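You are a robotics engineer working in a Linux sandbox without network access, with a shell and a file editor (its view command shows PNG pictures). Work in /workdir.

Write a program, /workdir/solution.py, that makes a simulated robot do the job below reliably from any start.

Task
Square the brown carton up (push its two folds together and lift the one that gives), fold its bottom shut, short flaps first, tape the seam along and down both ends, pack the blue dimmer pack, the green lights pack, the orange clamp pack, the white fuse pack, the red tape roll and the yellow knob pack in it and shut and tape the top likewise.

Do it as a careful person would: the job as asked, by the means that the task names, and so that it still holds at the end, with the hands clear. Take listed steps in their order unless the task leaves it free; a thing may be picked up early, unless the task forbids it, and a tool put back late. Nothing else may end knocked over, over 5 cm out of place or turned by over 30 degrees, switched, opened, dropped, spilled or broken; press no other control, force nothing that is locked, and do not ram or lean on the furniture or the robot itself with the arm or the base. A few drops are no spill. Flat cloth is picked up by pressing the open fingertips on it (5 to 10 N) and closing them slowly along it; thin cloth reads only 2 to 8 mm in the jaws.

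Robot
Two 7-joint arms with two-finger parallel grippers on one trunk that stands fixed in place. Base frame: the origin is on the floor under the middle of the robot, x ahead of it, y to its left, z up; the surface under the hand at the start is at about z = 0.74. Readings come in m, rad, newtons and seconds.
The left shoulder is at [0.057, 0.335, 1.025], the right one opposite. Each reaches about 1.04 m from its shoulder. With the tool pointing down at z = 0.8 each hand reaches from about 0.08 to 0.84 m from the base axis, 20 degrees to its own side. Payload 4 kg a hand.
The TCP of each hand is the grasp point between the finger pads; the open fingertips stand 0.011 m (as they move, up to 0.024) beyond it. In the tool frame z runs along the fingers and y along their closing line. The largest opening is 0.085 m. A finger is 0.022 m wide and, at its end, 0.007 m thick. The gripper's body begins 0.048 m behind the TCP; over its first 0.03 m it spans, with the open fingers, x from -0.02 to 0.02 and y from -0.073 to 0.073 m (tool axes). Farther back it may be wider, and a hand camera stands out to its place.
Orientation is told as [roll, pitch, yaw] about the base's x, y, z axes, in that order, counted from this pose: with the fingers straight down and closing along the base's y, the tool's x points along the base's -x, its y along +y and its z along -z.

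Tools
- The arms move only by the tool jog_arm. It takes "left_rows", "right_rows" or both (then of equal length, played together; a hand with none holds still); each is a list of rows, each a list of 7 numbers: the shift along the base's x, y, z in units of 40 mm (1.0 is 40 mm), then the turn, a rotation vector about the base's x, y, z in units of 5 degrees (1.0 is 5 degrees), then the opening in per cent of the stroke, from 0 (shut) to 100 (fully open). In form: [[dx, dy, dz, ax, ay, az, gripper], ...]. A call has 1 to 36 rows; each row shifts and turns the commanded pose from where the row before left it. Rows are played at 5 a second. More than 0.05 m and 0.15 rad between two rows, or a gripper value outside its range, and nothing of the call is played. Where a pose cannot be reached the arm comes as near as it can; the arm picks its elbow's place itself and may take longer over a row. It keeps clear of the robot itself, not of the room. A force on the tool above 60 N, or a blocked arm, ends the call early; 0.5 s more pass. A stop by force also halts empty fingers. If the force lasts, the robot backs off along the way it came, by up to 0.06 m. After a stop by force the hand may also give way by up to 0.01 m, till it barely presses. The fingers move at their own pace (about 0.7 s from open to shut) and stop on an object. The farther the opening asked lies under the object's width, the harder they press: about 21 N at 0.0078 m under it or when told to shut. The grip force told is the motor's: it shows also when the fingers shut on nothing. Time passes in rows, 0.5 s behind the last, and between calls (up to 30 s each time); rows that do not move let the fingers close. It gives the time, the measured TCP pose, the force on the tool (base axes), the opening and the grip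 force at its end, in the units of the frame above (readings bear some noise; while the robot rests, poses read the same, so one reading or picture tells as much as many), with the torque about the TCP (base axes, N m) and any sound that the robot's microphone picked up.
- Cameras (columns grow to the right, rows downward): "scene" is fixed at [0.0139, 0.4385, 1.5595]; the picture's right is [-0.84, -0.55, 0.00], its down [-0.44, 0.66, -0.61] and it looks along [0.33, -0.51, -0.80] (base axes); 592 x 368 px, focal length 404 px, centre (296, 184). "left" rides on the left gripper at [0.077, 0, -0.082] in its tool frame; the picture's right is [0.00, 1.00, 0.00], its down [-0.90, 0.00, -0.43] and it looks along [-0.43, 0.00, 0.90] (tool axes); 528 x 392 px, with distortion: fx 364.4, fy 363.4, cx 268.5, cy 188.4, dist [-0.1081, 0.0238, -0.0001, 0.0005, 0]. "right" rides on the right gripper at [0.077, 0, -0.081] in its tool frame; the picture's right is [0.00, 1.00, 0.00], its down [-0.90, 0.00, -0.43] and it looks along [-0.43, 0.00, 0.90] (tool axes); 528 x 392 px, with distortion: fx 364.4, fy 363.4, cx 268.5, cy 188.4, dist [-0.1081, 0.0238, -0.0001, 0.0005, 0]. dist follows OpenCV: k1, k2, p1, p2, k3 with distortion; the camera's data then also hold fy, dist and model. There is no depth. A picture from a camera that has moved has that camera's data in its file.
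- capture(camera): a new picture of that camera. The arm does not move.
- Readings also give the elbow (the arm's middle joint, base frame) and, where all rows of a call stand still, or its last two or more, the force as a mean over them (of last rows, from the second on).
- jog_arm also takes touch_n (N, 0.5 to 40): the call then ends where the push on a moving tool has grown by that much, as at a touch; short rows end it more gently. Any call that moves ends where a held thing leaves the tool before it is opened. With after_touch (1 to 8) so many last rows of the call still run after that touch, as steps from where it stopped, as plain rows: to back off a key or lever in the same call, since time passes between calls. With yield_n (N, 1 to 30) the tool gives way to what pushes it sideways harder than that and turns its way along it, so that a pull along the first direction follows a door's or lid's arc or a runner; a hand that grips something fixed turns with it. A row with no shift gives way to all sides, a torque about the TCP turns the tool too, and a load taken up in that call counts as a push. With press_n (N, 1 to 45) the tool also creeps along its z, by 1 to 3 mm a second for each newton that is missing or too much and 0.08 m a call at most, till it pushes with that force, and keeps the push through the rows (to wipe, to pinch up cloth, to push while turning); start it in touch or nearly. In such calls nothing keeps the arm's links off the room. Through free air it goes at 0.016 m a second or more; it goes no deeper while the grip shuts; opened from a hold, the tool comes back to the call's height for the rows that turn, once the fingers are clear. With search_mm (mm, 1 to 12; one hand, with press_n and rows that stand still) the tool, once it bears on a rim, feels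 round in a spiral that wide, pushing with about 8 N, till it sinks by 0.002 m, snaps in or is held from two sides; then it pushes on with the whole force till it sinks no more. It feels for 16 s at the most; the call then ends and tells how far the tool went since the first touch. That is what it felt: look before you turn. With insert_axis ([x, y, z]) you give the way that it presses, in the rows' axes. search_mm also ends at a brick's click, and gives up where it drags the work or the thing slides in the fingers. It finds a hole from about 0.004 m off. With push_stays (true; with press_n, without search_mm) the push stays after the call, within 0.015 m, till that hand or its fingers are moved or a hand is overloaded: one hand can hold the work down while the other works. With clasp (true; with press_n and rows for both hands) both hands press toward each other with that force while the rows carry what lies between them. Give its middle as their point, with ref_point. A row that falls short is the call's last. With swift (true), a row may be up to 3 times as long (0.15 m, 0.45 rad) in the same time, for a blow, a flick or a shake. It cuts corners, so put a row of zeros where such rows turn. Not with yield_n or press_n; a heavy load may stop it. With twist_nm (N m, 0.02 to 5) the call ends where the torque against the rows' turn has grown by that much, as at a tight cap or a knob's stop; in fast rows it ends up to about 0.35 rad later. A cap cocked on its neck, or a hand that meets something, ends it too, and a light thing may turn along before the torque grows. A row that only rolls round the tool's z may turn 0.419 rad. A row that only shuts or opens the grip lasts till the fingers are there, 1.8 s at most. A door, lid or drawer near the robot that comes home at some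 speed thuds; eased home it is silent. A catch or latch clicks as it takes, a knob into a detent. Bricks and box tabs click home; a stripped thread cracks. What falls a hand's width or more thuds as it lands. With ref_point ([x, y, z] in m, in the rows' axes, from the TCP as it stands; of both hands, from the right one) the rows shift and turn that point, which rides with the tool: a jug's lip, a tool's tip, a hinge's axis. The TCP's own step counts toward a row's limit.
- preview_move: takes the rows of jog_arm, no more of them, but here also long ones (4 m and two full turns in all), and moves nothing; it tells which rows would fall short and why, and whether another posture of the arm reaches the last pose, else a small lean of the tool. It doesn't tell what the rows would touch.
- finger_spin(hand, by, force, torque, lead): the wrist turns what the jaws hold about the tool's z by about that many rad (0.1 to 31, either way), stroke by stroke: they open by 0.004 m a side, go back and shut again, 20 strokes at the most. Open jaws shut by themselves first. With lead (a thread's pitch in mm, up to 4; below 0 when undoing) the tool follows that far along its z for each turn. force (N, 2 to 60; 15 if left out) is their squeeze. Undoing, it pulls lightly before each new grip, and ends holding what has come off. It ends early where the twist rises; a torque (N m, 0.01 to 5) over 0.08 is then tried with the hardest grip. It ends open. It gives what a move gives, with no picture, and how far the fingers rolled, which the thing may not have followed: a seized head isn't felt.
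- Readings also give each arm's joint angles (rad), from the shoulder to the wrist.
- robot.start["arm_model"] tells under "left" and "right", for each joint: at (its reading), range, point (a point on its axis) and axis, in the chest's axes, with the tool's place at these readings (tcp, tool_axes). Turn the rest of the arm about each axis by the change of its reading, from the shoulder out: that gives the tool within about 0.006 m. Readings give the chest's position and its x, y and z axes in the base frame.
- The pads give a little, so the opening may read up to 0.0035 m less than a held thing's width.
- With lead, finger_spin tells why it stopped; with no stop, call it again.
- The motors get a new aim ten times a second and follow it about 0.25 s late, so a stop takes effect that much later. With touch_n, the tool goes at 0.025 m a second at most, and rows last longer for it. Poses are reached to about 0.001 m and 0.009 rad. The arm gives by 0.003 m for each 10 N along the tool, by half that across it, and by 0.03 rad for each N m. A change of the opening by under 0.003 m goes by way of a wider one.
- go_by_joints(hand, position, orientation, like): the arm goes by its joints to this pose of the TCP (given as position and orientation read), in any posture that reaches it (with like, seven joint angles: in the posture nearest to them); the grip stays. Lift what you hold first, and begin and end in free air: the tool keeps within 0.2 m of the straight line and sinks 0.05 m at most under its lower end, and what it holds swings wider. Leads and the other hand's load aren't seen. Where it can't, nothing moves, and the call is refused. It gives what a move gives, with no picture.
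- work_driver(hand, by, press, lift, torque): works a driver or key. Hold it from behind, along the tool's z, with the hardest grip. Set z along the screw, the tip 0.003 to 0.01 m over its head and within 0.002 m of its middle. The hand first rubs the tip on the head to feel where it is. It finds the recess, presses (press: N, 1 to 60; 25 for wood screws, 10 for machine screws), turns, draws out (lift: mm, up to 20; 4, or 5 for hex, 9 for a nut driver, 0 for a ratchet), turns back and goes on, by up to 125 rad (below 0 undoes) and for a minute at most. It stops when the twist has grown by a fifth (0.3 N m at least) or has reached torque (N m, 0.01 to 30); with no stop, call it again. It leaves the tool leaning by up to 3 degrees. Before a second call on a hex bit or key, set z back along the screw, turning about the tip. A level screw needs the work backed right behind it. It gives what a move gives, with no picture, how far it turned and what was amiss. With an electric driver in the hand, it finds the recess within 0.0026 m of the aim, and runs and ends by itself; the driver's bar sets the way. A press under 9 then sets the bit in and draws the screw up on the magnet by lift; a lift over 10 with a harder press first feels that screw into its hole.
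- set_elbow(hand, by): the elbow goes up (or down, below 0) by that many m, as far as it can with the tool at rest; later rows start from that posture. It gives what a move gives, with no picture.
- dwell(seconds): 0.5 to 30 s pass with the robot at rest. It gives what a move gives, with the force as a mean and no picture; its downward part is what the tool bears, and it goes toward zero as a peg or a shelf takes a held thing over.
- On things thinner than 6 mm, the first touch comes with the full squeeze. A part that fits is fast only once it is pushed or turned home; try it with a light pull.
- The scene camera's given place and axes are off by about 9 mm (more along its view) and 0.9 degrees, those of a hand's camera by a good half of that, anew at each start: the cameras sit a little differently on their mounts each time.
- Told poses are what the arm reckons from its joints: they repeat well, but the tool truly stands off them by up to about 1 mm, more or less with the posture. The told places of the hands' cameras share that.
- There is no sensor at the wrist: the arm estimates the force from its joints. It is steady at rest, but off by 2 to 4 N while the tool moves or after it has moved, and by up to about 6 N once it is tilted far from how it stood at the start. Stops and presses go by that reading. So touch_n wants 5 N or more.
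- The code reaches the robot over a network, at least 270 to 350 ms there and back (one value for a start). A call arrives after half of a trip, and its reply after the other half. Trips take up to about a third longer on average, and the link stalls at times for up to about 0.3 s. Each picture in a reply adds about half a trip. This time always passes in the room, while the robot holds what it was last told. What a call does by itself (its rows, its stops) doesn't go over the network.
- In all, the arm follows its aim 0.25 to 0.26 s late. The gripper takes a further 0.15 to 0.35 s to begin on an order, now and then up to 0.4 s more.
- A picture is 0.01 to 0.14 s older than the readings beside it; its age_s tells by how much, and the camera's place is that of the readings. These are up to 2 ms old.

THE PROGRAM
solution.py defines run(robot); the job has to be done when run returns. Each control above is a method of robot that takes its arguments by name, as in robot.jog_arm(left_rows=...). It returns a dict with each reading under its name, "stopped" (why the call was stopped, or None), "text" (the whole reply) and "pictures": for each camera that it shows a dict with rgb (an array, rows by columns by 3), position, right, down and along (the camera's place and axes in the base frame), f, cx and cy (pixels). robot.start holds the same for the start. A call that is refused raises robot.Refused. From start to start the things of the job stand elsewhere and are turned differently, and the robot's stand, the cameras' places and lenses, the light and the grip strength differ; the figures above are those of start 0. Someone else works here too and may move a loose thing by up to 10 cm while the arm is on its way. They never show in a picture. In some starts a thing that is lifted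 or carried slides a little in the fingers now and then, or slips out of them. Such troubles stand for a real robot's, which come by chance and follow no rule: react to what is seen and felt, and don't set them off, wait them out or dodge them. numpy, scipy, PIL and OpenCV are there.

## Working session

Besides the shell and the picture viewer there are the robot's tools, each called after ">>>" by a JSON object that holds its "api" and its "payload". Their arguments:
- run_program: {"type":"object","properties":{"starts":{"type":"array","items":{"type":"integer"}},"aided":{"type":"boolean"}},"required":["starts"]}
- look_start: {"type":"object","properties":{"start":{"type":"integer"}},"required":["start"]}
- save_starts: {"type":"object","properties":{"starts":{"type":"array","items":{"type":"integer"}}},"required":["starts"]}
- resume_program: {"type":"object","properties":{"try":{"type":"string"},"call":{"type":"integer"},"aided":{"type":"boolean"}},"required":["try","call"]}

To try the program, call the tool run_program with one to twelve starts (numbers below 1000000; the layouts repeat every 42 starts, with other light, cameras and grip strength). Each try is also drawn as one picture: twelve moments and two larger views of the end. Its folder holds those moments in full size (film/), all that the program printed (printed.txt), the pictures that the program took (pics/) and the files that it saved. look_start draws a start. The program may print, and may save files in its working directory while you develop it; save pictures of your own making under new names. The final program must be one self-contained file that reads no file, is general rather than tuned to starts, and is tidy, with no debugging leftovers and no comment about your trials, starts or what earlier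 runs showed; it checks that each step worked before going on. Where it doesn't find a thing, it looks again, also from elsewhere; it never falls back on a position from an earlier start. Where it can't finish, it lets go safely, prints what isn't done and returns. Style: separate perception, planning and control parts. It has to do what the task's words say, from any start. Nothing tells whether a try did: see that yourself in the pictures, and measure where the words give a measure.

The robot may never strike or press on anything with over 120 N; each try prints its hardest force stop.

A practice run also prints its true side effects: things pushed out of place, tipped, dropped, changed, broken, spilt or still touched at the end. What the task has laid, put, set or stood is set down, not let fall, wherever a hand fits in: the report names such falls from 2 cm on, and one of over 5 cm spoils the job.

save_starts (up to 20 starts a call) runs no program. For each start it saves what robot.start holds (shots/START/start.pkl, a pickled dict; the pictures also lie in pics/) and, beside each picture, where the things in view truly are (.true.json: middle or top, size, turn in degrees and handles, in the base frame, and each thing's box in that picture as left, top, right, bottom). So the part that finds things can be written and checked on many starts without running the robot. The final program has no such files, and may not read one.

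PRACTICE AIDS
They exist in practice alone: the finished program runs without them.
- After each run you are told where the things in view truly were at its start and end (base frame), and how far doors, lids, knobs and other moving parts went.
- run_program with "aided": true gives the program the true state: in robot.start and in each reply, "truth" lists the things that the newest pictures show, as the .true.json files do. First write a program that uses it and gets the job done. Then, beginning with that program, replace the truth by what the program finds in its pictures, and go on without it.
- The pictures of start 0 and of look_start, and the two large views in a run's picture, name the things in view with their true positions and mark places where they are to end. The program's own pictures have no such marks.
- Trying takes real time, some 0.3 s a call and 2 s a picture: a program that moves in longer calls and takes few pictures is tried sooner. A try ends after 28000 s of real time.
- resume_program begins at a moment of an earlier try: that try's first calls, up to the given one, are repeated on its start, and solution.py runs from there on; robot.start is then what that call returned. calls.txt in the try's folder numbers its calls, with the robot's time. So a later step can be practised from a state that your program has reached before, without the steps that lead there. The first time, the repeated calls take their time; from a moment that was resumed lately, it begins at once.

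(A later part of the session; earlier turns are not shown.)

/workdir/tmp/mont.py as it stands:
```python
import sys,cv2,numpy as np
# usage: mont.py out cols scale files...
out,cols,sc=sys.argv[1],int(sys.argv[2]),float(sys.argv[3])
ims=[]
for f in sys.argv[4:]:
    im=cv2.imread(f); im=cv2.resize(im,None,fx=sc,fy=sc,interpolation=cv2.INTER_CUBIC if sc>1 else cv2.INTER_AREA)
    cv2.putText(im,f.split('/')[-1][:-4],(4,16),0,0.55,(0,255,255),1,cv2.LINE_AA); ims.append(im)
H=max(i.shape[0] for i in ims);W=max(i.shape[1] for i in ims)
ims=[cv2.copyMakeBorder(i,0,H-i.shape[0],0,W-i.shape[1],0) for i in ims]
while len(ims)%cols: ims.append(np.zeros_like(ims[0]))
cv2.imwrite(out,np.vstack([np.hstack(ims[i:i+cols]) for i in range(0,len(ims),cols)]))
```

View /workdir/tmp/a.png

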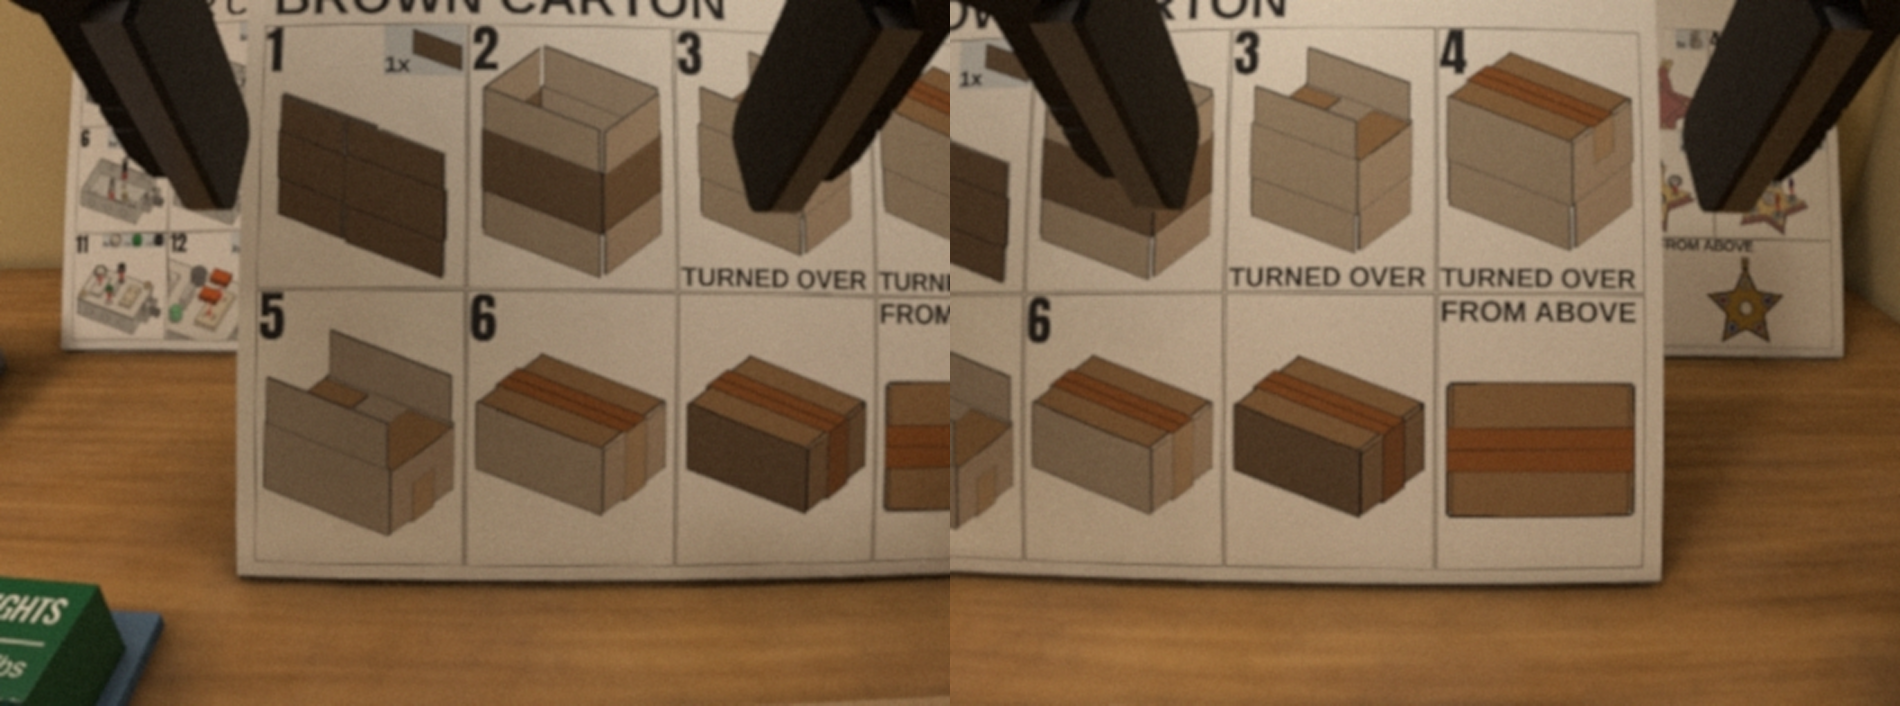

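View /workdir/tmp/b.png

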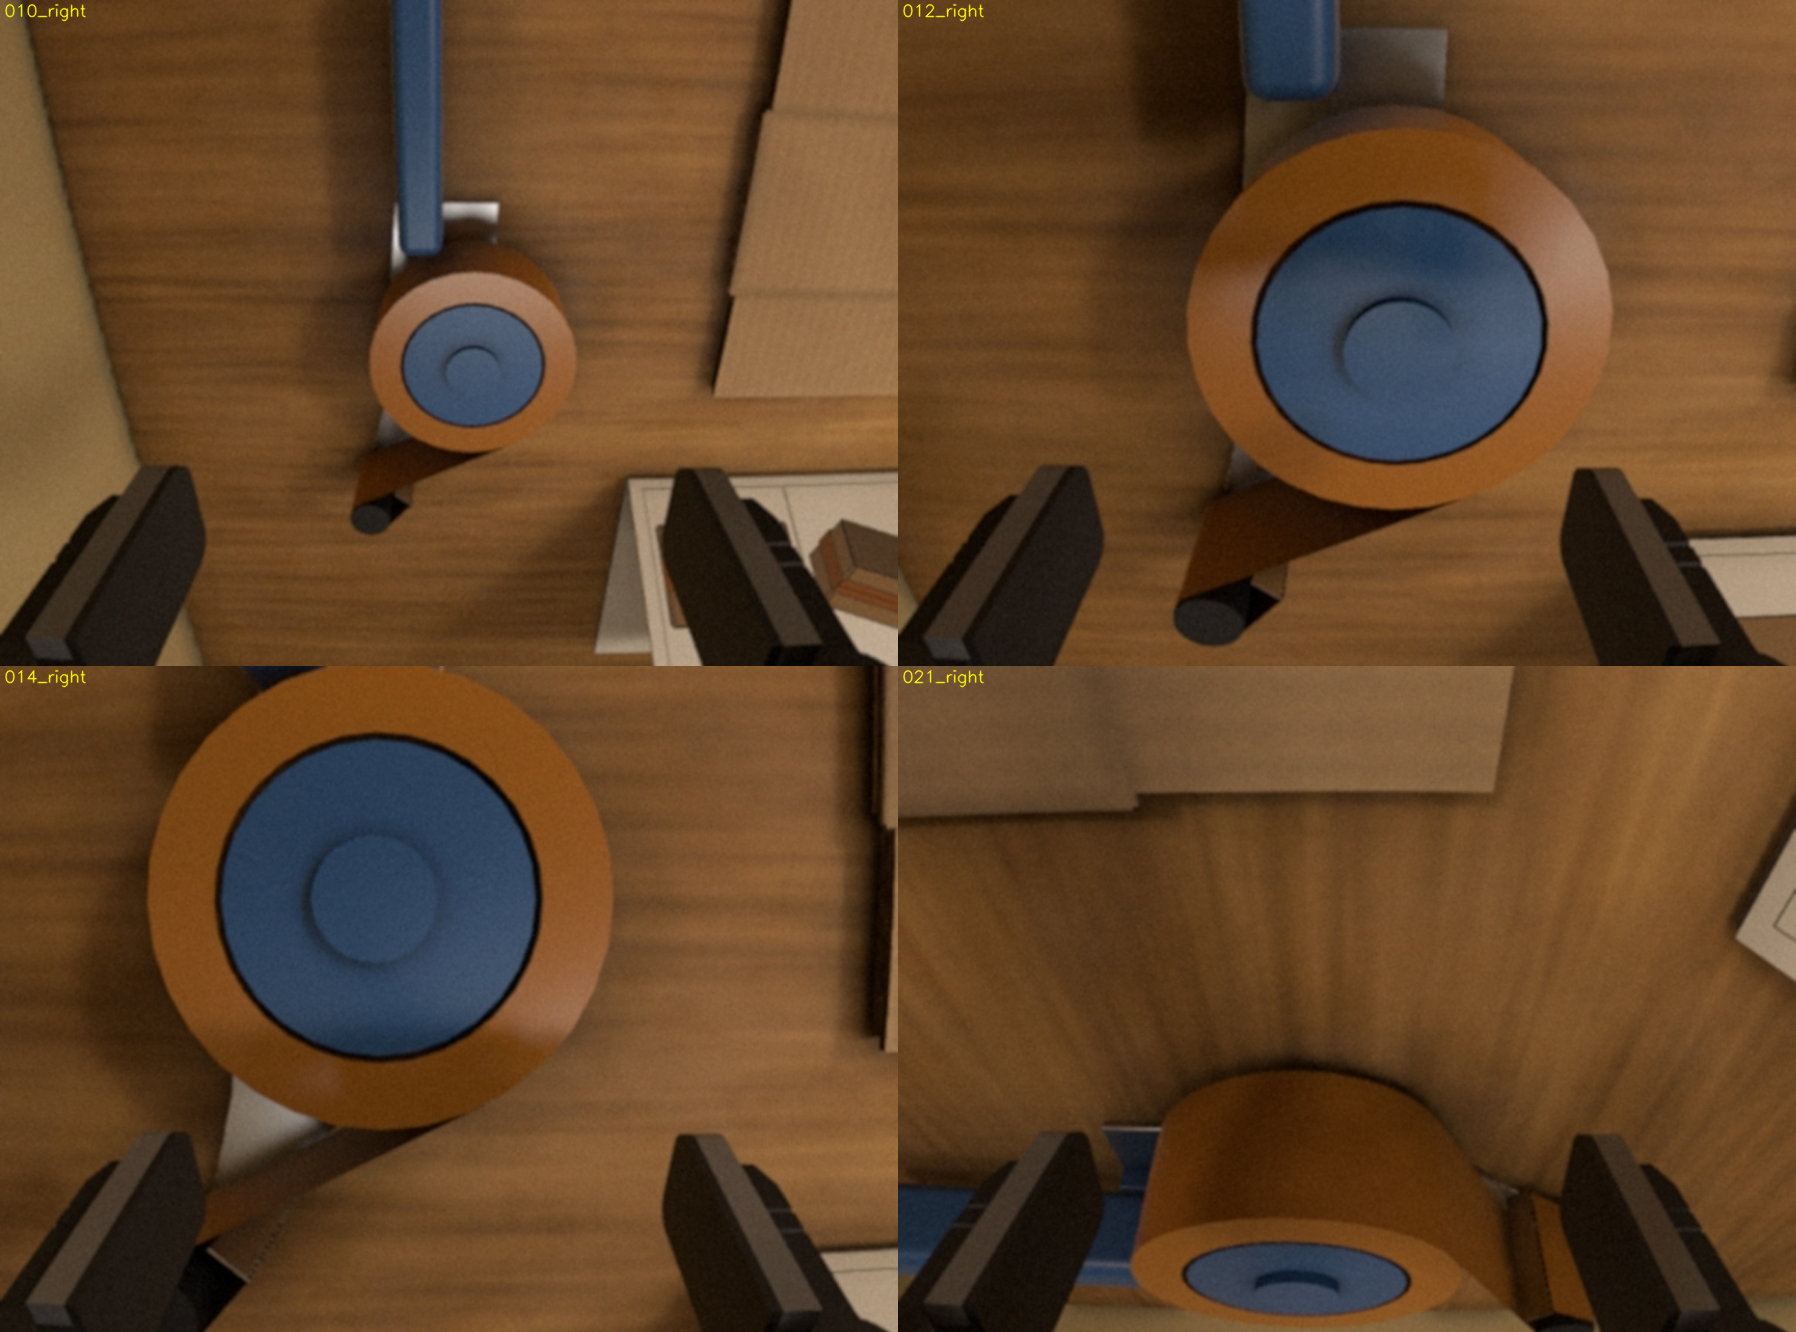

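View /workdir/runs/005_start19/film.png

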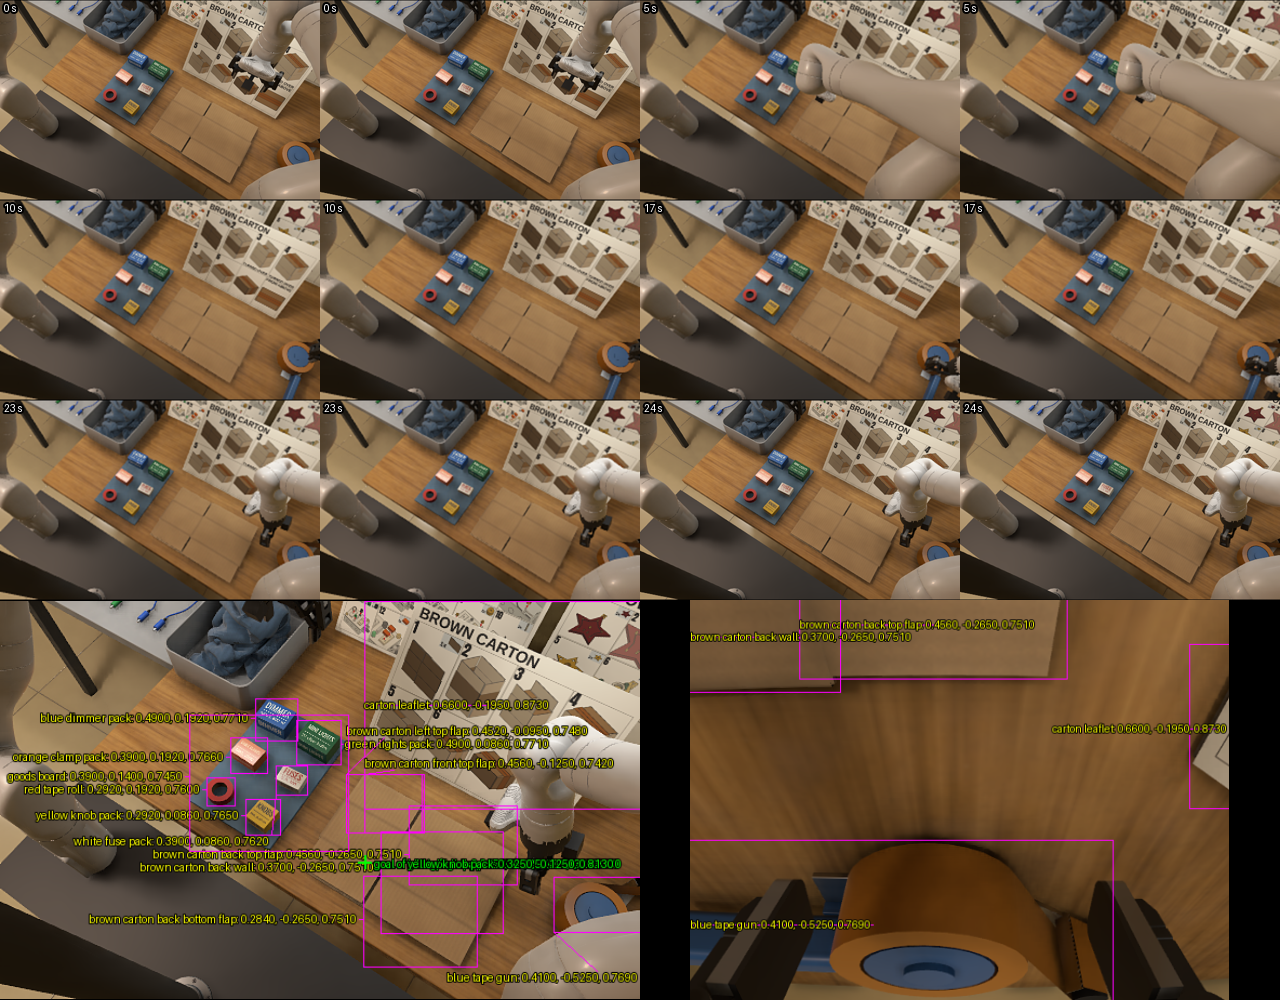

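```bash
cd /workdir; mkdir -p dev; cat > dev/cam.py <<'E'
import json,cv2,numpy as np
class Cam:
    def __init__(s,f):
        d=json.load(open(f[:-4]+'.json')); s.d=d; s.im=cv2.imread(f)
        s.p=np.array(d['position']); s.R=np.array([d['right'],d['down'],d['along']]).T
        s.K=np.array([[d['f'],0,d['cx']],[0,d.get('fy',d['f']),d['cy']],[0,0,1]]); s.D=np.array(d.get('dist',[0]*5),float)
    def ray(s,u,v):
        x=cv2.undistortPoints(np.array([[[u,v]]],float),s.K,s.D)[0,0]
        r=s.R@np.array([x[0],x[1],1]); return r/np.linalg.norm(r)
    def onz(s,u,v,z):
        r=s.ray(u,v); return s.p+r*(z-s.p[2])/r[2]
    def proj(s,P):
        P=(np.atleast_2d(P)-s.p)@s.R
        return cv2.projectPoints(P.reshape(-1,1,3),np.zeros(3),np.zeros(3),s.K,s.D)[0][:,0]
    def plane(s,o,ex,ey,w,h,res):
        a,b=np.meshgrid(np.arange(int(w/res))*res,np.arange(int(h/res))*res)
        P=np.array(o)+a[...,None]*np.array(ex)+b[...,None]*np.array(ey)
        uv=s.proj(P.reshape(-1,3)).reshape(*a.shape,2).astype(np.float32)
        return cv2.remap(s.im,uv[...,0],uv[...,1],cv2.INTER_CUBIC)
def tri(obs):
    A=np.zeros((3,3));b=np.zeros(3)
    for c,u,v in obs:
        r=c.ray(u,v);M=np.eye(3)-np.outer(r,r);A+=M;b+=M@c.p
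    return np.linalg.solve(A,b)
E
cat > tmp/m.py <<'E'
import sys; sys.path.insert(0,'dev')
from cam import *
p='runs/005_start19/pics/'
ims=[]
for n in (10,12,17):
    c=Cam(p+f'{n:03d}_right.png')
    im=c.plane([0.24,-0.45,0.794],[1,0,0],[0,-1,0],0.35,0.15,0.00025)
    for k in range(0,36):
        cv2.line(im,(k*40,0),(k*40,8 if k%5!=1 else 600),(0,255,255),1)
    for k in range(0,15):
        cv2.line(im,(0,k*40),(8 if k%5 else 1400,k*40),(0,255,255),1)
    ims.append(im)
cv2.imwrite('tmp/a.png',np.vstack(ims))
E
python3 tmp/m.py
```

```text
(no output)
```

View /workdir/tmp/a.png

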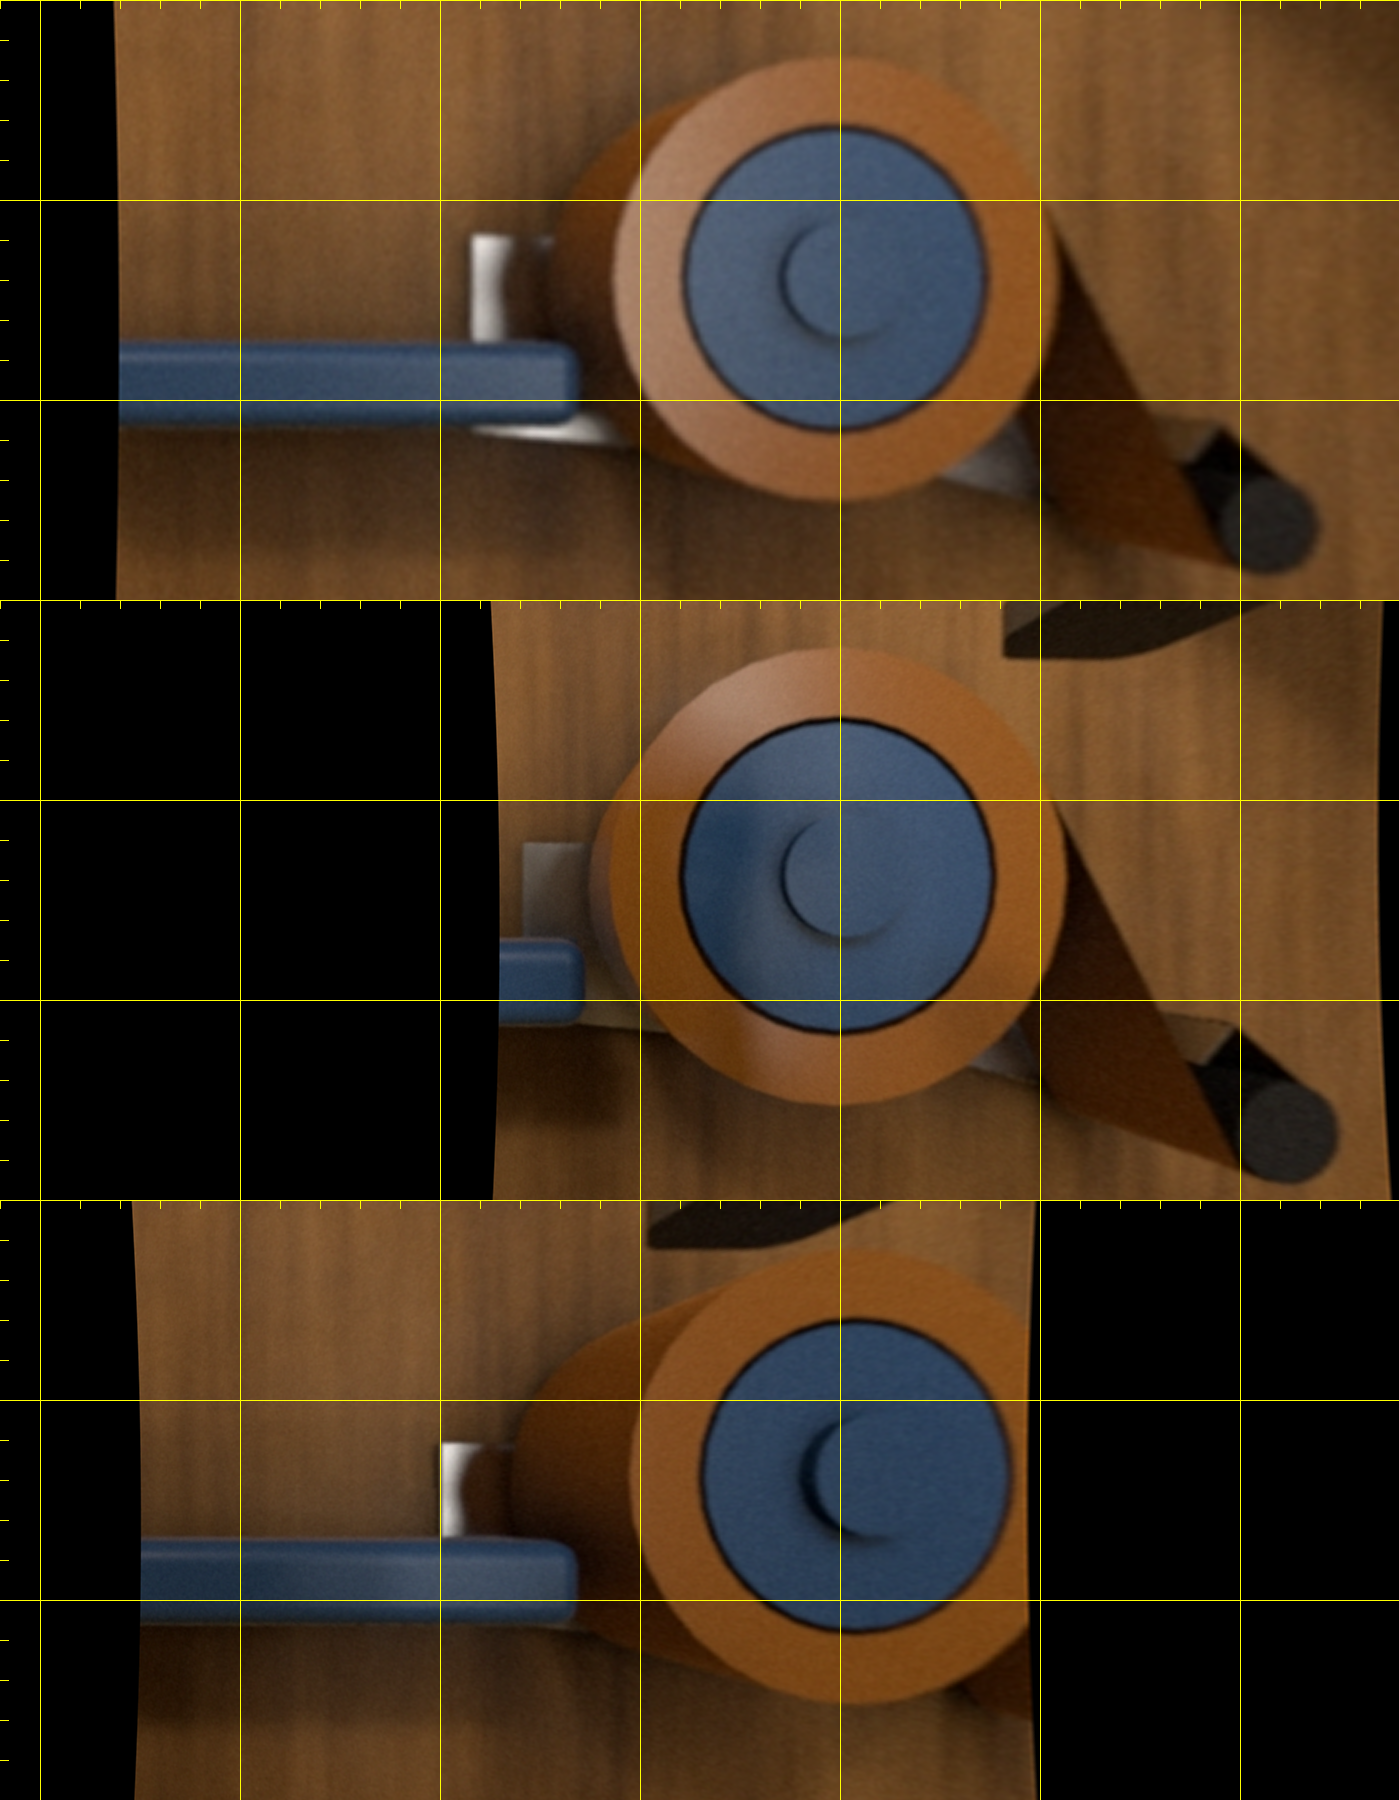

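```bash
cd /workdir; cat > dev/lib.py <<'E'
import numpy as np, time, pickle, cv2
from scipy.spatial.transform import Rotation as Rot
np.set_printoptions(precision=4,suppress=True,linewidth=160)
R0=np.diag([-1.,1,-1])
def ori(rpy): return Rot.from_euler('xyz',rpy).as_matrix()@R0
def deg(r,p,y): return ori(np.radians([r,p,y]))
def rx(a): return Rot.from_euler('x',a,degrees=True).as_matrix()
def ry(a): return Rot.from_euler('y',a,degrees=True).as_matrix()
def rz(a): return Rot.from_euler('z',a,degrees=True).as_matrix()
def V(*a): return np.array(a,float)
def T(p=(0,0,0),R=np.eye(3)):
    M=np.eye(4);M[:3,:3]=R;M[:3,3]=p;return M
inv=np.linalg.inv
def rotvec(R): return Rot.from_matrix(R).as_rotvec()
def lerp(A,B,s):
    return T(A[:3,3]+(B[:3,3]-A[:3,3])*s,Rot.from_rotvec(rotvec(B[:3,:3]@A[:3,:3].T)*s).as_matrix()@A[:3,:3])
def aim(z,x):
    z=V(*z);z/=np.linalg.norm(z);x=V(*x);x=x-z*(x@z);x/=np.linalg.norm(x)
    return np.array([x,np.cross(z,x),z]).T
H=('left','right')
class Bot:
    def __init__(s,robot):
        s.r=robot; s.last=robot.start; s.n=0
        s.cmd={h:s.pose(h) for h in H}; s.g={h:100. for h in H}; s.truth={}
        s.note(robot.start)
    def note(s,r):
        for t in r.get('truth') or []: s.truth[t['name']]=t
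    def call(s,name,**k):
        r=getattr(s.r,name)(**k); s.n+=1; s.note(r)
        if 'left_position' in r: s.last=r
        return r
    def pose(s,h): return T(s.last[h+'_position'],ori(s.last[h+'_orientation']))
    def F(s,h): return np.array(s.last[h+'_ft_force'])
    def M(s,h): return np.array(s.last[h+'_wrist_torque'])
    def rows(s,paths,v,w):
        n=max(len(p) for p in paths.values())
        cur=dict(s.cmd); out={h:[] for h in paths}; poses={h:[] for h in paths}
        for i in range(n):
            tgt={h:p[min(i,len(p)-1)] for h,p in paths.items()}
            k=1
            for h in paths:
                k=max(k,np.linalg.norm(tgt[h][:3,3]-cur[h][:3,3])/(v*0.2),np.linalg.norm(rotvec(tgt[h][:3,:3]@cur[h][:3,:3].T))/(w*0.2))
            k=int(np.ceil(k-1e-6))
            for h in paths:
                d=(tgt[h][:3,3]-cur[h][:3,3])/k/0.04; a=np.degrees(rotvec(tgt[h][:3,:3]@cur[h][:3,:3].T))/k/5
                for j in range(k):
                    out[h].append([*map(float,d),*map(float,a),float(s.g[h])]); poses[h].append(lerp(cur[h],tgt[h],(j+1)/k))
                cur[h]=tgt[h]
        return out,poses
    def move(s,left=None,right=None,v=0.22,w=0.7,gl=None,gr=None,say=None,**opt):
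        if gl is not None: s.g['left']=gl
        if gr is not None: s.g['right']=gr
        paths={h:(p if isinstance(p,list) else [p]) for h,p in (('left',left),('right',right)) if p is not None}
        out,poses=s.rows(paths,v,w)
        n=len(next(iter(out.values())))
        for i in range(0,n,36):
            r=s.call('jog_arm',**{h+'_rows':out[h][i:i+36] for h in out},**opt)
            for h in out: s.cmd[h]=poses[h][min(i+36,n)-1]
            if r['stopped']:
                print('  STOP',r['stopped'])
                for h in out: s.cmd[h]=s.pose(h)
                break
        for h in out:
            e=s.pose(h)[:3,3]-s.cmd[h][:3,3]; a=np.degrees(rotvec(s.pose(h)[:3,:3]@s.cmd[h][:3,:3].T))
            if say or np.linalg.norm(e)>0.005 or np.linalg.norm(a)>3:
                print(f"[{s.n}] {say or 'OFF'} {h} p",s.pose(h)[:3,3],'err',(e*1000).round(1),a.round(1),'F',s.F(h),'M',s.M(h),'w',s.last[h+'_width'],s.last[h+'_grasp_force'])
        extra=[l for l in r['text'].split('\n') if not l.startswith(('t:','left_','right_','chest','left joints','right joints'))]
        if extra: print('  TEXT',extra)
        return r
    def grip(s,left=None,right=None,say=None):
        k={h:[s.cmd[h]] for h,g in (('left',left),('right',right)) if g is not None}
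        return s.move(**k,gl=left,gr=right,say=say)
    def shift(s,h,d,**k): return s.move(**{h:T(d)@s.cmd[h]},**k)
    def cap(s,c,name=None):
        r=s.call('capture',camera=c)
        return r['pictures'][c]
    def carton(s,tag=''):
        t=s.truth
        c=t.get('brown carton',{})
        print(f'[{s.n}] t={s.last["t"]}',tag,'carton',c.get('centre'),c.get('yaw'),c.get('tilt'),' '.join(f"{''.join(w[0] for w in n.split()[2:])}={x['now']:.0f}" for n,x in sorted(t.items()) if 'now' in x))
    def save(s,name):
        pickle.dump({k:v for k,v in s.__dict__.items() if k!='r'},open(f'/workdir/ck/{name}.pkl','wb')); print('CHECKPOINT',name,s.n)
    def load(s,name):
        s.__dict__.update(pickle.load(open(f'/workdir/ck/{name}.pkl','rb')))
E
mkdir -p ck; cat > dev/mk.sh <<'E'
#!/bin/bash
cd /workdir; cat dev/lib.py "$@" > solution.py; python3 -m py_compile solution.py
E
chmod +x dev/mk.sh
cat > dev/e1.py <<'E'
def run(robot):
    b=Bot(robot)
    b.move(right=T([0.355,-0.542,0.90],R0),say='over')
    b.cap('right')
    b.move(right=T([0.355,-0.542,0.772],R0),gr=60,say='down')
    b.cap('right')
    b.grip(right=0,say='grip')
    b.shift('right',[0,0,0.02],v=0.05,say='lift')
    b.cap('right'); print(b.truth['blue tape gun'])
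    b.shift('right',[0,0,0.15],v=0.1,say='lift')
    b.cap('right'); print(b.truth['blue tape gun'])
    print(b.call('dwell',seconds=3)['text'])
    b.cap('right'); print(b.truth['blue tape gun'])
    # roll to working pose
    b.move(right=T([0.30,-0.30,1.05],rx(90)@R0),say='rolled')
    b.cap('right'); print(b.truth['blue tape gun'])
    b.cap('scene')
    b.move(right=T([0.30,-0.25,1.0],rx(90)@R0),left=T([0.47,-0.13,1.0],rx(-90)@ry(-20)@R0),say='look')
    b.cap('left'); b.cap('scene');print(b.truth['blue tape gun'])
E
dev/mk.sh dev/e1.py
```

```text
(no output)
```

>>> {"api": "run_program", "payload": {"starts": [19], "aided": true}}

```text
start 19: the program ran to its end; ended at 26 s after 17 calls; force stops 0; side effects: ct gun is still touched; pressed on wallx- with the arm or base; picture: runs/006_start19/film.png
truly, at the start (base frame, m): brown carton middle [0.37, -0.125, 0.742], turned -90.0 degrees; blue dimmer pack middle [0.49, 0.192, 0.771], turned -88.0 degrees; brown carton inside top [0.325, -0.125, 0.813], turned -90.0 degrees; green lights pack middle [0.49, 0.086, 0.771], turned -92.0 degrees; orange clamp pack middle [0.39, 0.192, 0.766], turned -93.0 degrees; white fuse pack middle [0.39, 0.086, 0.762], turned -86.0 degrees; red tape roll middle [0.292, 0.192, 0.76], turned -90.0 degrees; yellow knob pack middle [0.292, 0.086, 0.765], turned -94.0 degrees; carton leaflet middle [0.66, -0.195, 0.873], turned -90.0 degrees; brown carton back top flap middle [0.456, -0.265, 0.751], turned to 0.0 degrees (shut 90.0, open 0.0); brown carton back wall middle [0.37, -0.265, 0.751], turned to 178.0 degrees (shut 90.0, open 0.0); brown carton front top flap middle [0.456, -0.125, 0.742], turned to 0.0 degrees (shut 90.0, open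 0.0); brown carton left top flap middle [0.452, -0.095, 0.748], turned to 0.0 degrees (shut 90.0, open 0.0); brown carton left wall middle [0.37, -0.095, 0.748], turned to 2.0 degrees (shut 90.0, open 0.0); goods board middle [0.39, 0.14, 0.745], turned -90.0 degrees; brown carton back bottom flap middle [0.284, -0.265, 0.751], turned to 0.0 degrees (shut 90.0, open 0.0)
truly, at the end (base frame, m): brown carton middle [0.37, -0.125, 0.742], turned -90.0 degrees; blue dimmer pack middle [0.49, 0.192, 0.771], turned -88.0 degrees; brown carton inside top [0.325, -0.125, 0.813], turned -90.0 degrees; green lights pack middle [0.49, 0.086, 0.771], turned -92.0 degrees; orange clamp pack middle [0.39, 0.192, 0.766], turned -93.0 degrees; white fuse pack middle [0.39, 0.086, 0.762], turned -86.0 degrees; red tape roll middle [0.292, 0.192, 0.76], turned -90.0 degrees; yellow knob pack middle [0.292, 0.086, 0.765], turned -94.0 degrees; blue tape gun middle [0.389, -0.48, 0.962], turned 0.0 degrees; brown carton right wall middle [0.37, -0.295, 0.744], turned to 2.0 degrees (shut 90.0, open 0.0); brown carton right bottom flap middle [0.288, -0.295, 0.744], turned to -0.0 degrees (shut 90.0, open 0.0); goods board middle [0.39, 0.14, 0.745], turned -90.0 degrees; brown carton back wall middle [0.37, -0.265, 0.751], turned to 178.0 degrees (shut 90.0, open 0.0); brown carton back bottom flap middle [0.284, -0.265, 0.751], turned to 0.0 degrees (shut 90.0, open 0.0); brown carton right top flap middle [0.452, -0.295, 0.744], turned to -0.0 degrees (shut 90.0, open 0.0); brown carton back top flap middle [0.456, -0.265, 0.751], turned to 0.0 degrees (shut 90.0, open 0.0)
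truly, parts that move: brown carton back top flap turns from 90 (shut) to 0 (open) degrees: 0 at the start, 0 to 0 on the way, 0 at the end; brown carton back wall turns from 90 (shut) to 0 (open) degrees: 178 at the start, 178 to 178 on the way, 178 at the end; brown carton front top flap turns from 90 (shut) to 0 (open) degrees: 0 at the start, 0 to 0 on the way, 0 at the end; brown carton left top flap turns from 90 (shut) to 0 (open) degrees: 0 at the start, 0 to 0 on the way, 0 at the end; brown carton left wall turns from 90 (shut) to 0 (open) degrees: 2 at the start, 2 to 2 on the way, 2 at the end; brown carton back bottom flap turns from 90 (shut) to 0 (open) degrees: 0 at the start, 0 to 0 on the way, 0 at the end; brown carton right wall turns from 90 (shut) to 0 (open) degrees: 2 at the start, 2 to 2 on the way, 2 at the end; brown carton right bottom flap turns from 90 (shut) to 0 (open) degrees: -0 at the start, -0 to -0 on the way, -0 at the end
_position: [0.5204, 0.156, 1.0357]
left_orientation: [0.0, 0.0, 0.0]
left_ft_force: [1.7, -1.8, -1.6]
left_mean force: [2.11, -2.2, -1.46]
left_wrist_torque: [0.26, 0.2, -0.05]
left_width: 0.0852
left_grasp_force: 0.0
left_joint angles: [-0.051, 0.546, -0.719, 1.288, 0.354, 1.433, 2.499]
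left_elbow: [0.275, 0.348, 1.386]
right_position: [0.3551, -0.5428, 0.9423]
right_orientation: [0.0, 0.002, 0.0]
right_ft_force: [0.2, 0.2, -5.5]
right_mean force: [-0.06, 0.49, -5.43]
right_wrist_torque: [-0.1, 0.33, 0.07]
right_width: 0.0221
right_grasp_force: 33.1
right_joint angles: [-1.529, 0.785, -1.532, 1.897, 0.819, 1.318, 2.89]
right_elbow: [0.061, -0.6229, 1.3269]
chest position: [0.0002, -0.0001, 1.0248]
chest axes: [[1.0, 0.0, -0.0001], [0.0, 1.0, 0.0001], [0.0001, -0.0001, 1.0]]
{'name': 'blue tape gun', 'centre': [0.41, -0.525, 0.938], 'size': [0.307, 0.125, 0.058], 'yaw': 0.0, 'tilt': 1, 'foot_top_z': [0.907, 0.97], 'handles': [[0.316, -0.543, 0.94]]}
  STOP stopped in row 4 (right hand): the arm was blocked (upper arm on something outside); the commanded pose is now the measured one
[12] rolled right p [ 0.3348 -0.4968  0.9637] err [0. 0. 0.] [0. 0. 0.] F [-1.3  1.  -6.3] M [-0.08  0.17  0.13] w 0.0221 32.9
  TEXT ['the right upper arm leant on something, up to 140 N', 'hardest press of base, trunk or arm so far: 139 N', 'stops so far: 1', 'stopped in row 4 (right hand): the arm was blocked (upper arm on something outside); the commanded pose is now the measured one']
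{'name': 'blue tape gun', 'centre': [0.39, -0.48, 0.962], 'size': [0.307, 0.125, 0.058], 'yaw': -1.0, 'tilt': 17, 'foot_top_z': [0.908, 1.016], 'handles': [[0.296, -0.496, 0.963]]}
  STOP stopped in row 2 (right hand): the arm was blocked (upper arm on something outside); the commanded pose is now the measured one
[15] look left p [0.5195 0.156  1.0355] err [0. 0. 0.] [0. 0. 0.] F [ 2.4 -0.7 -1.9] M [ 0.2   0.32 -0.08] w 0.0852 0.1
[15] look right p [ 0.3285 -0.4999  0.9602] err [0. 0. 0.] [0. 0. 0.] F [-2.5  0.  -6.1] M [-0.13  0.09 -0.03] w 0.0221 33.0
  TEXT ['the right upper arm leant on something, up to 136 N', 'hardest press of base, trunk or arm so far: 139 N', 'stops so far: 2', 'stopped in row 2 (right hand): the arm was blocked (upper arm on something outside); the commanded pose is now the measured one']
{'name': 'blue tape gun', 'centre': [0.389, -0.48, 0.962], 'size': [0.307, 0.125, 0.058], 'yaw': 0.0, 'tilt': 16, 'foot_top_z': [0.907, 1.017], 'handles': [[0.295, -0.496, 0.963]]}
```

```bash
cd /workdir; cut -c1-260 runs/006_start19/printed.txt | head -12; ls runs/006_start19/pics; python3 tmp/mont.py tmp/b.png 3 1 runs/006_start19/pics/0{0[1-9],1?,2?}_*.png 2>&1 | tail -1
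```

```text
[1] over right p [ 0.3557 -0.5415  0.8994] err [ 0.7  0.5 -0.6] [0. 0. 0.] F [-2.5  0.1 -1.4] M [-0.03 -0.26  0.04] w 0.0852 0.2
[3] down right p [ 0.355  -0.5431  0.7722] err [ 0.  -1.1  0.2] [0. 0. 0.] F [-3.  -0.4 -3.1] M [-0.05 -0.36  0.07] w 0.0511 0.0
[5] grip right p [ 0.355  -0.5428  0.7721] err [ 0.  -0.8  0.1] [0.  0.  0.1] F [-2.8  1.1 -1.4] M [-0.43 -0.5   0.06] w 0.0221 32.2
[6] lift right p [ 0.3549 -0.5426  0.7917] err [-0.1 -0.6 -0.3] [-0.2  0.6  0. ] F [-0.5  0.2 -4. ] M [-0.24  0.2   0.06] w 0.0221 33.2
{'name': 'blue tape gun', 'centre': [0.409, -0.525, 0.789], 'size': [0.307, 0.125, 0.058], 'yaw': 0.0, 'tilt': 0, 'foot_top_z': [0.759, 0.819], 'handles': [[0.316, -0.543, 0.789]]}
[8] lift right p [ 0.3549 -0.5416  0.9422] err [-0.1  0.4  0.2] [0.  0.2 0. ] F [ 0.1  0.9 -6.2] M [-0.19  0.42  0.11] w 0.0221 32.5
{'name': 'blue tape gun', 'centre': [0.41, -0.525, 0.939], 'size': [0.307, 0.125, 0.058], 'yaw': 0.0, 'tilt': 1, 'foot_top_z': [0.908, 0.97], 'handles': [[0.316, -0.543, 0.94]]}
t: 17.0
left_position: [0.5204, 0.156, 1.0357]
left_orientation: [0.0, 0.0, 0.0]
left_ft_force: [1.7, -1.8, -1.6]
left_mean force: [2.11, -2.2, -1.46]
000_left.json
000_left.png
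000_right.json
000_right.png
000_scene.json
000_scene.png
002_right.json
002_right.png
005_right.json
005_right.png
008_right.json
008_right.png
011_right.json
011_right.png
013_right.json
013_right.png
016_right.json
016_right.png
017_scene.json
017_scene.png
019_left.json
019_left.png
020_scene.json
020_scene.png
```

View /workdir/tmp/b.png

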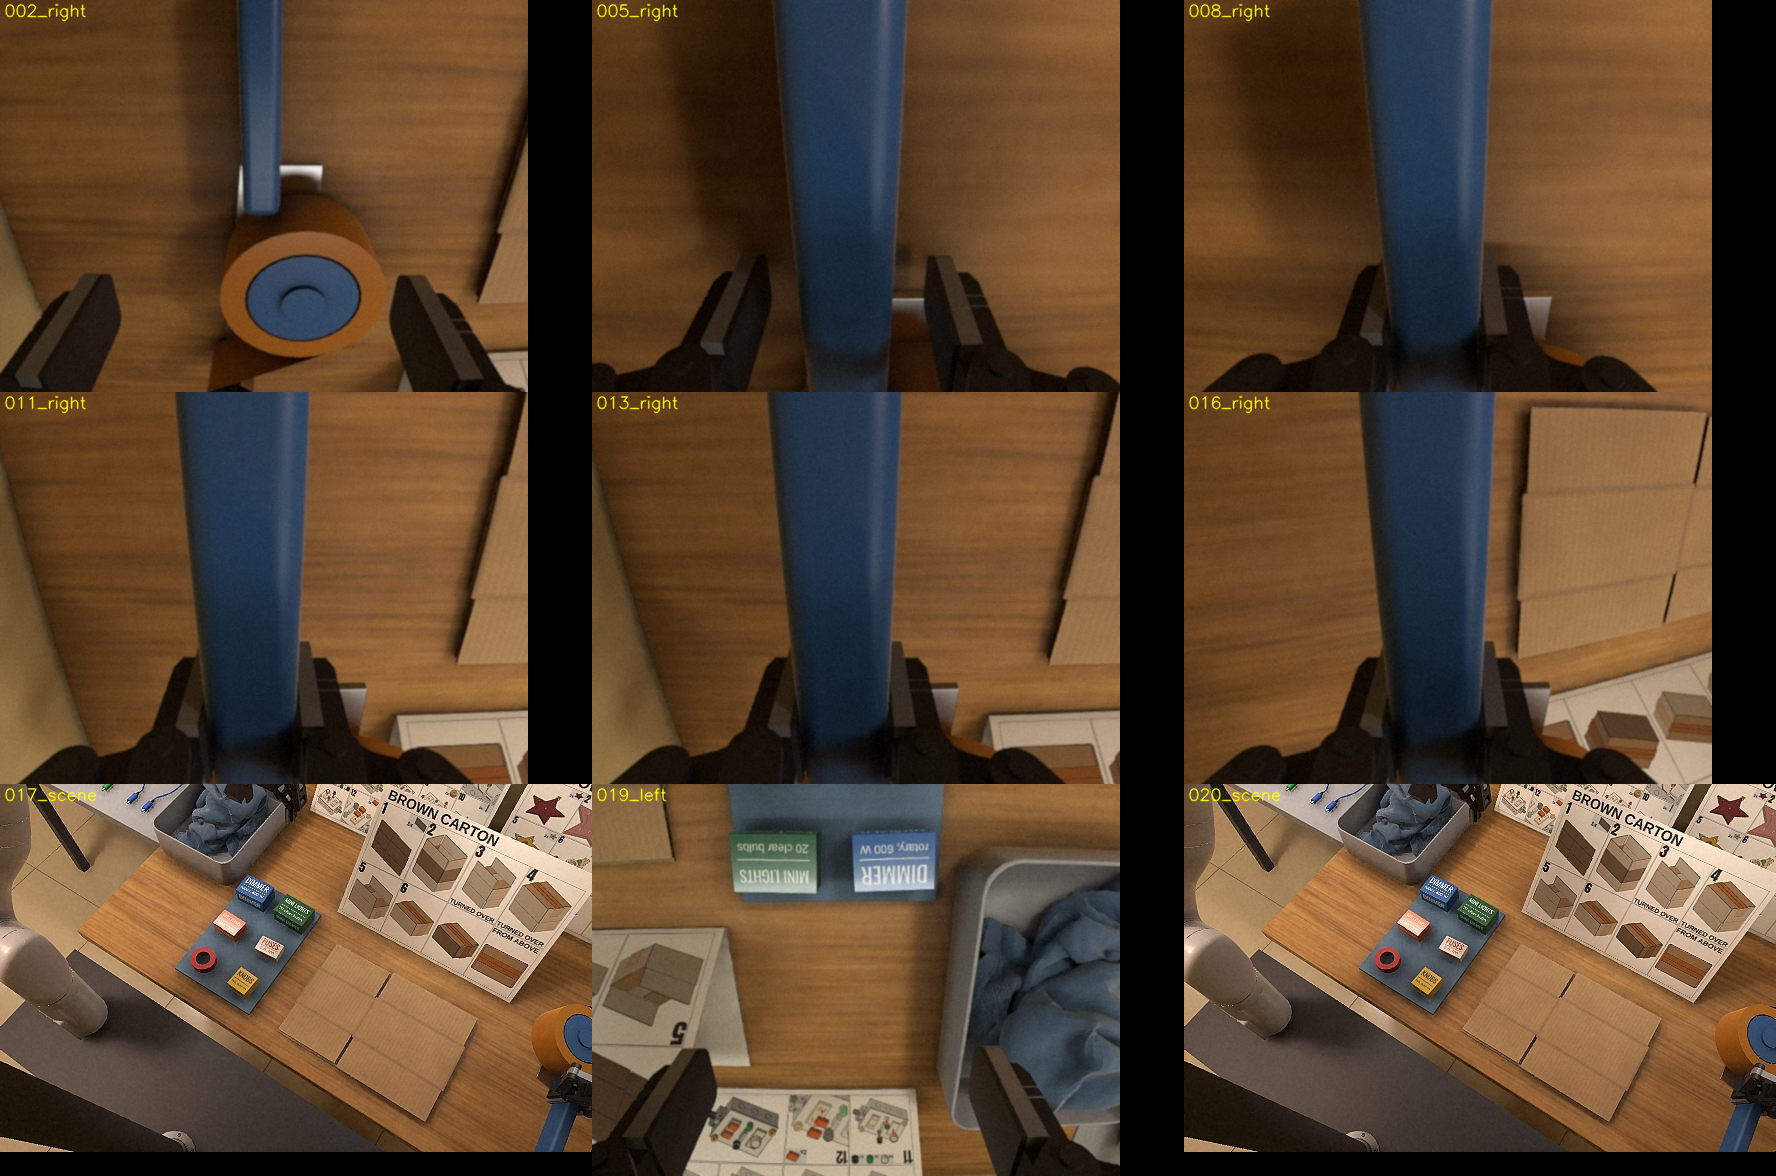

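```bash
cd /workdir; cat > tmp/m.py <<'E'
import sys; sys.path.insert(0,'dev')
from cam import *
ims=[]
for n,off in ((22,(0,-0.15)),(40,(0.05,0)),(0,(0,0.05)),(35,(0.3,-0.05))):
    c=Cam(f'shots/{n}/pics/000_scene.png')
    im=c.plane([1.0+off[0],0.7+off[1],0.74],[0,-1,0],[-1,0,0],1.6,1.1,0.00175)
    for k in range(17):
        x=int(k*0.1/0.00175); cv2.line(im,(x,0),(x,700),(0,160,160),1); cv2.putText(im,f'{0.7-k*.1:.1f}',(x+2,12),0,0.4,(0,255,255))
    for k in range(12):
        x=int(k*0.1/0.00175); cv2.line(im,(0,x),(1000,x),(0,160,160),1); cv2.putText(im,f'{1-k*.1:.1f}',(2,x-2),0,0.4,(0,255,255))
    ims.append(im)
cv2.imwrite('tmp/a.png',np.vstack([np.hstack(ims[:2]),np.hstack(ims[2:])]))
E
python3 tmp/m.py; MUJOCO_GL=osmesa python3 -c "
import mujoco
m=mujoco.MjModel.from_xml_string('<mujoco><worldbody><geom size=\".1\"/></worldbody></mujoco>');d=mujoco.MjData(m)
r=mujoco.Renderer(m,100,100);mujoco.mj_forward(m,d);r.update_scene(d);print(r.render().mean())" 2>&1 | tail -1;  MUJOCO_GL=egl python3 -c "
import mujoco
m=mujoco.MjModel.from_xml_string('<mujoco><worldbody><geom size=\".1\"/></worldbody></mujoco>');d=mujoco.MjData(m)
r=mujoco.Renderer(m,100,100);mujoco.mj_forward(m,d);r.update_scene(d);print(r.render().mean())" 2>&1 | tail -1
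```

```text
AttributeError: 'NoneType' object has no attribute 'glGetError'
AttributeError: 'NoneType' object has no attribute 'eglQueryString'
```

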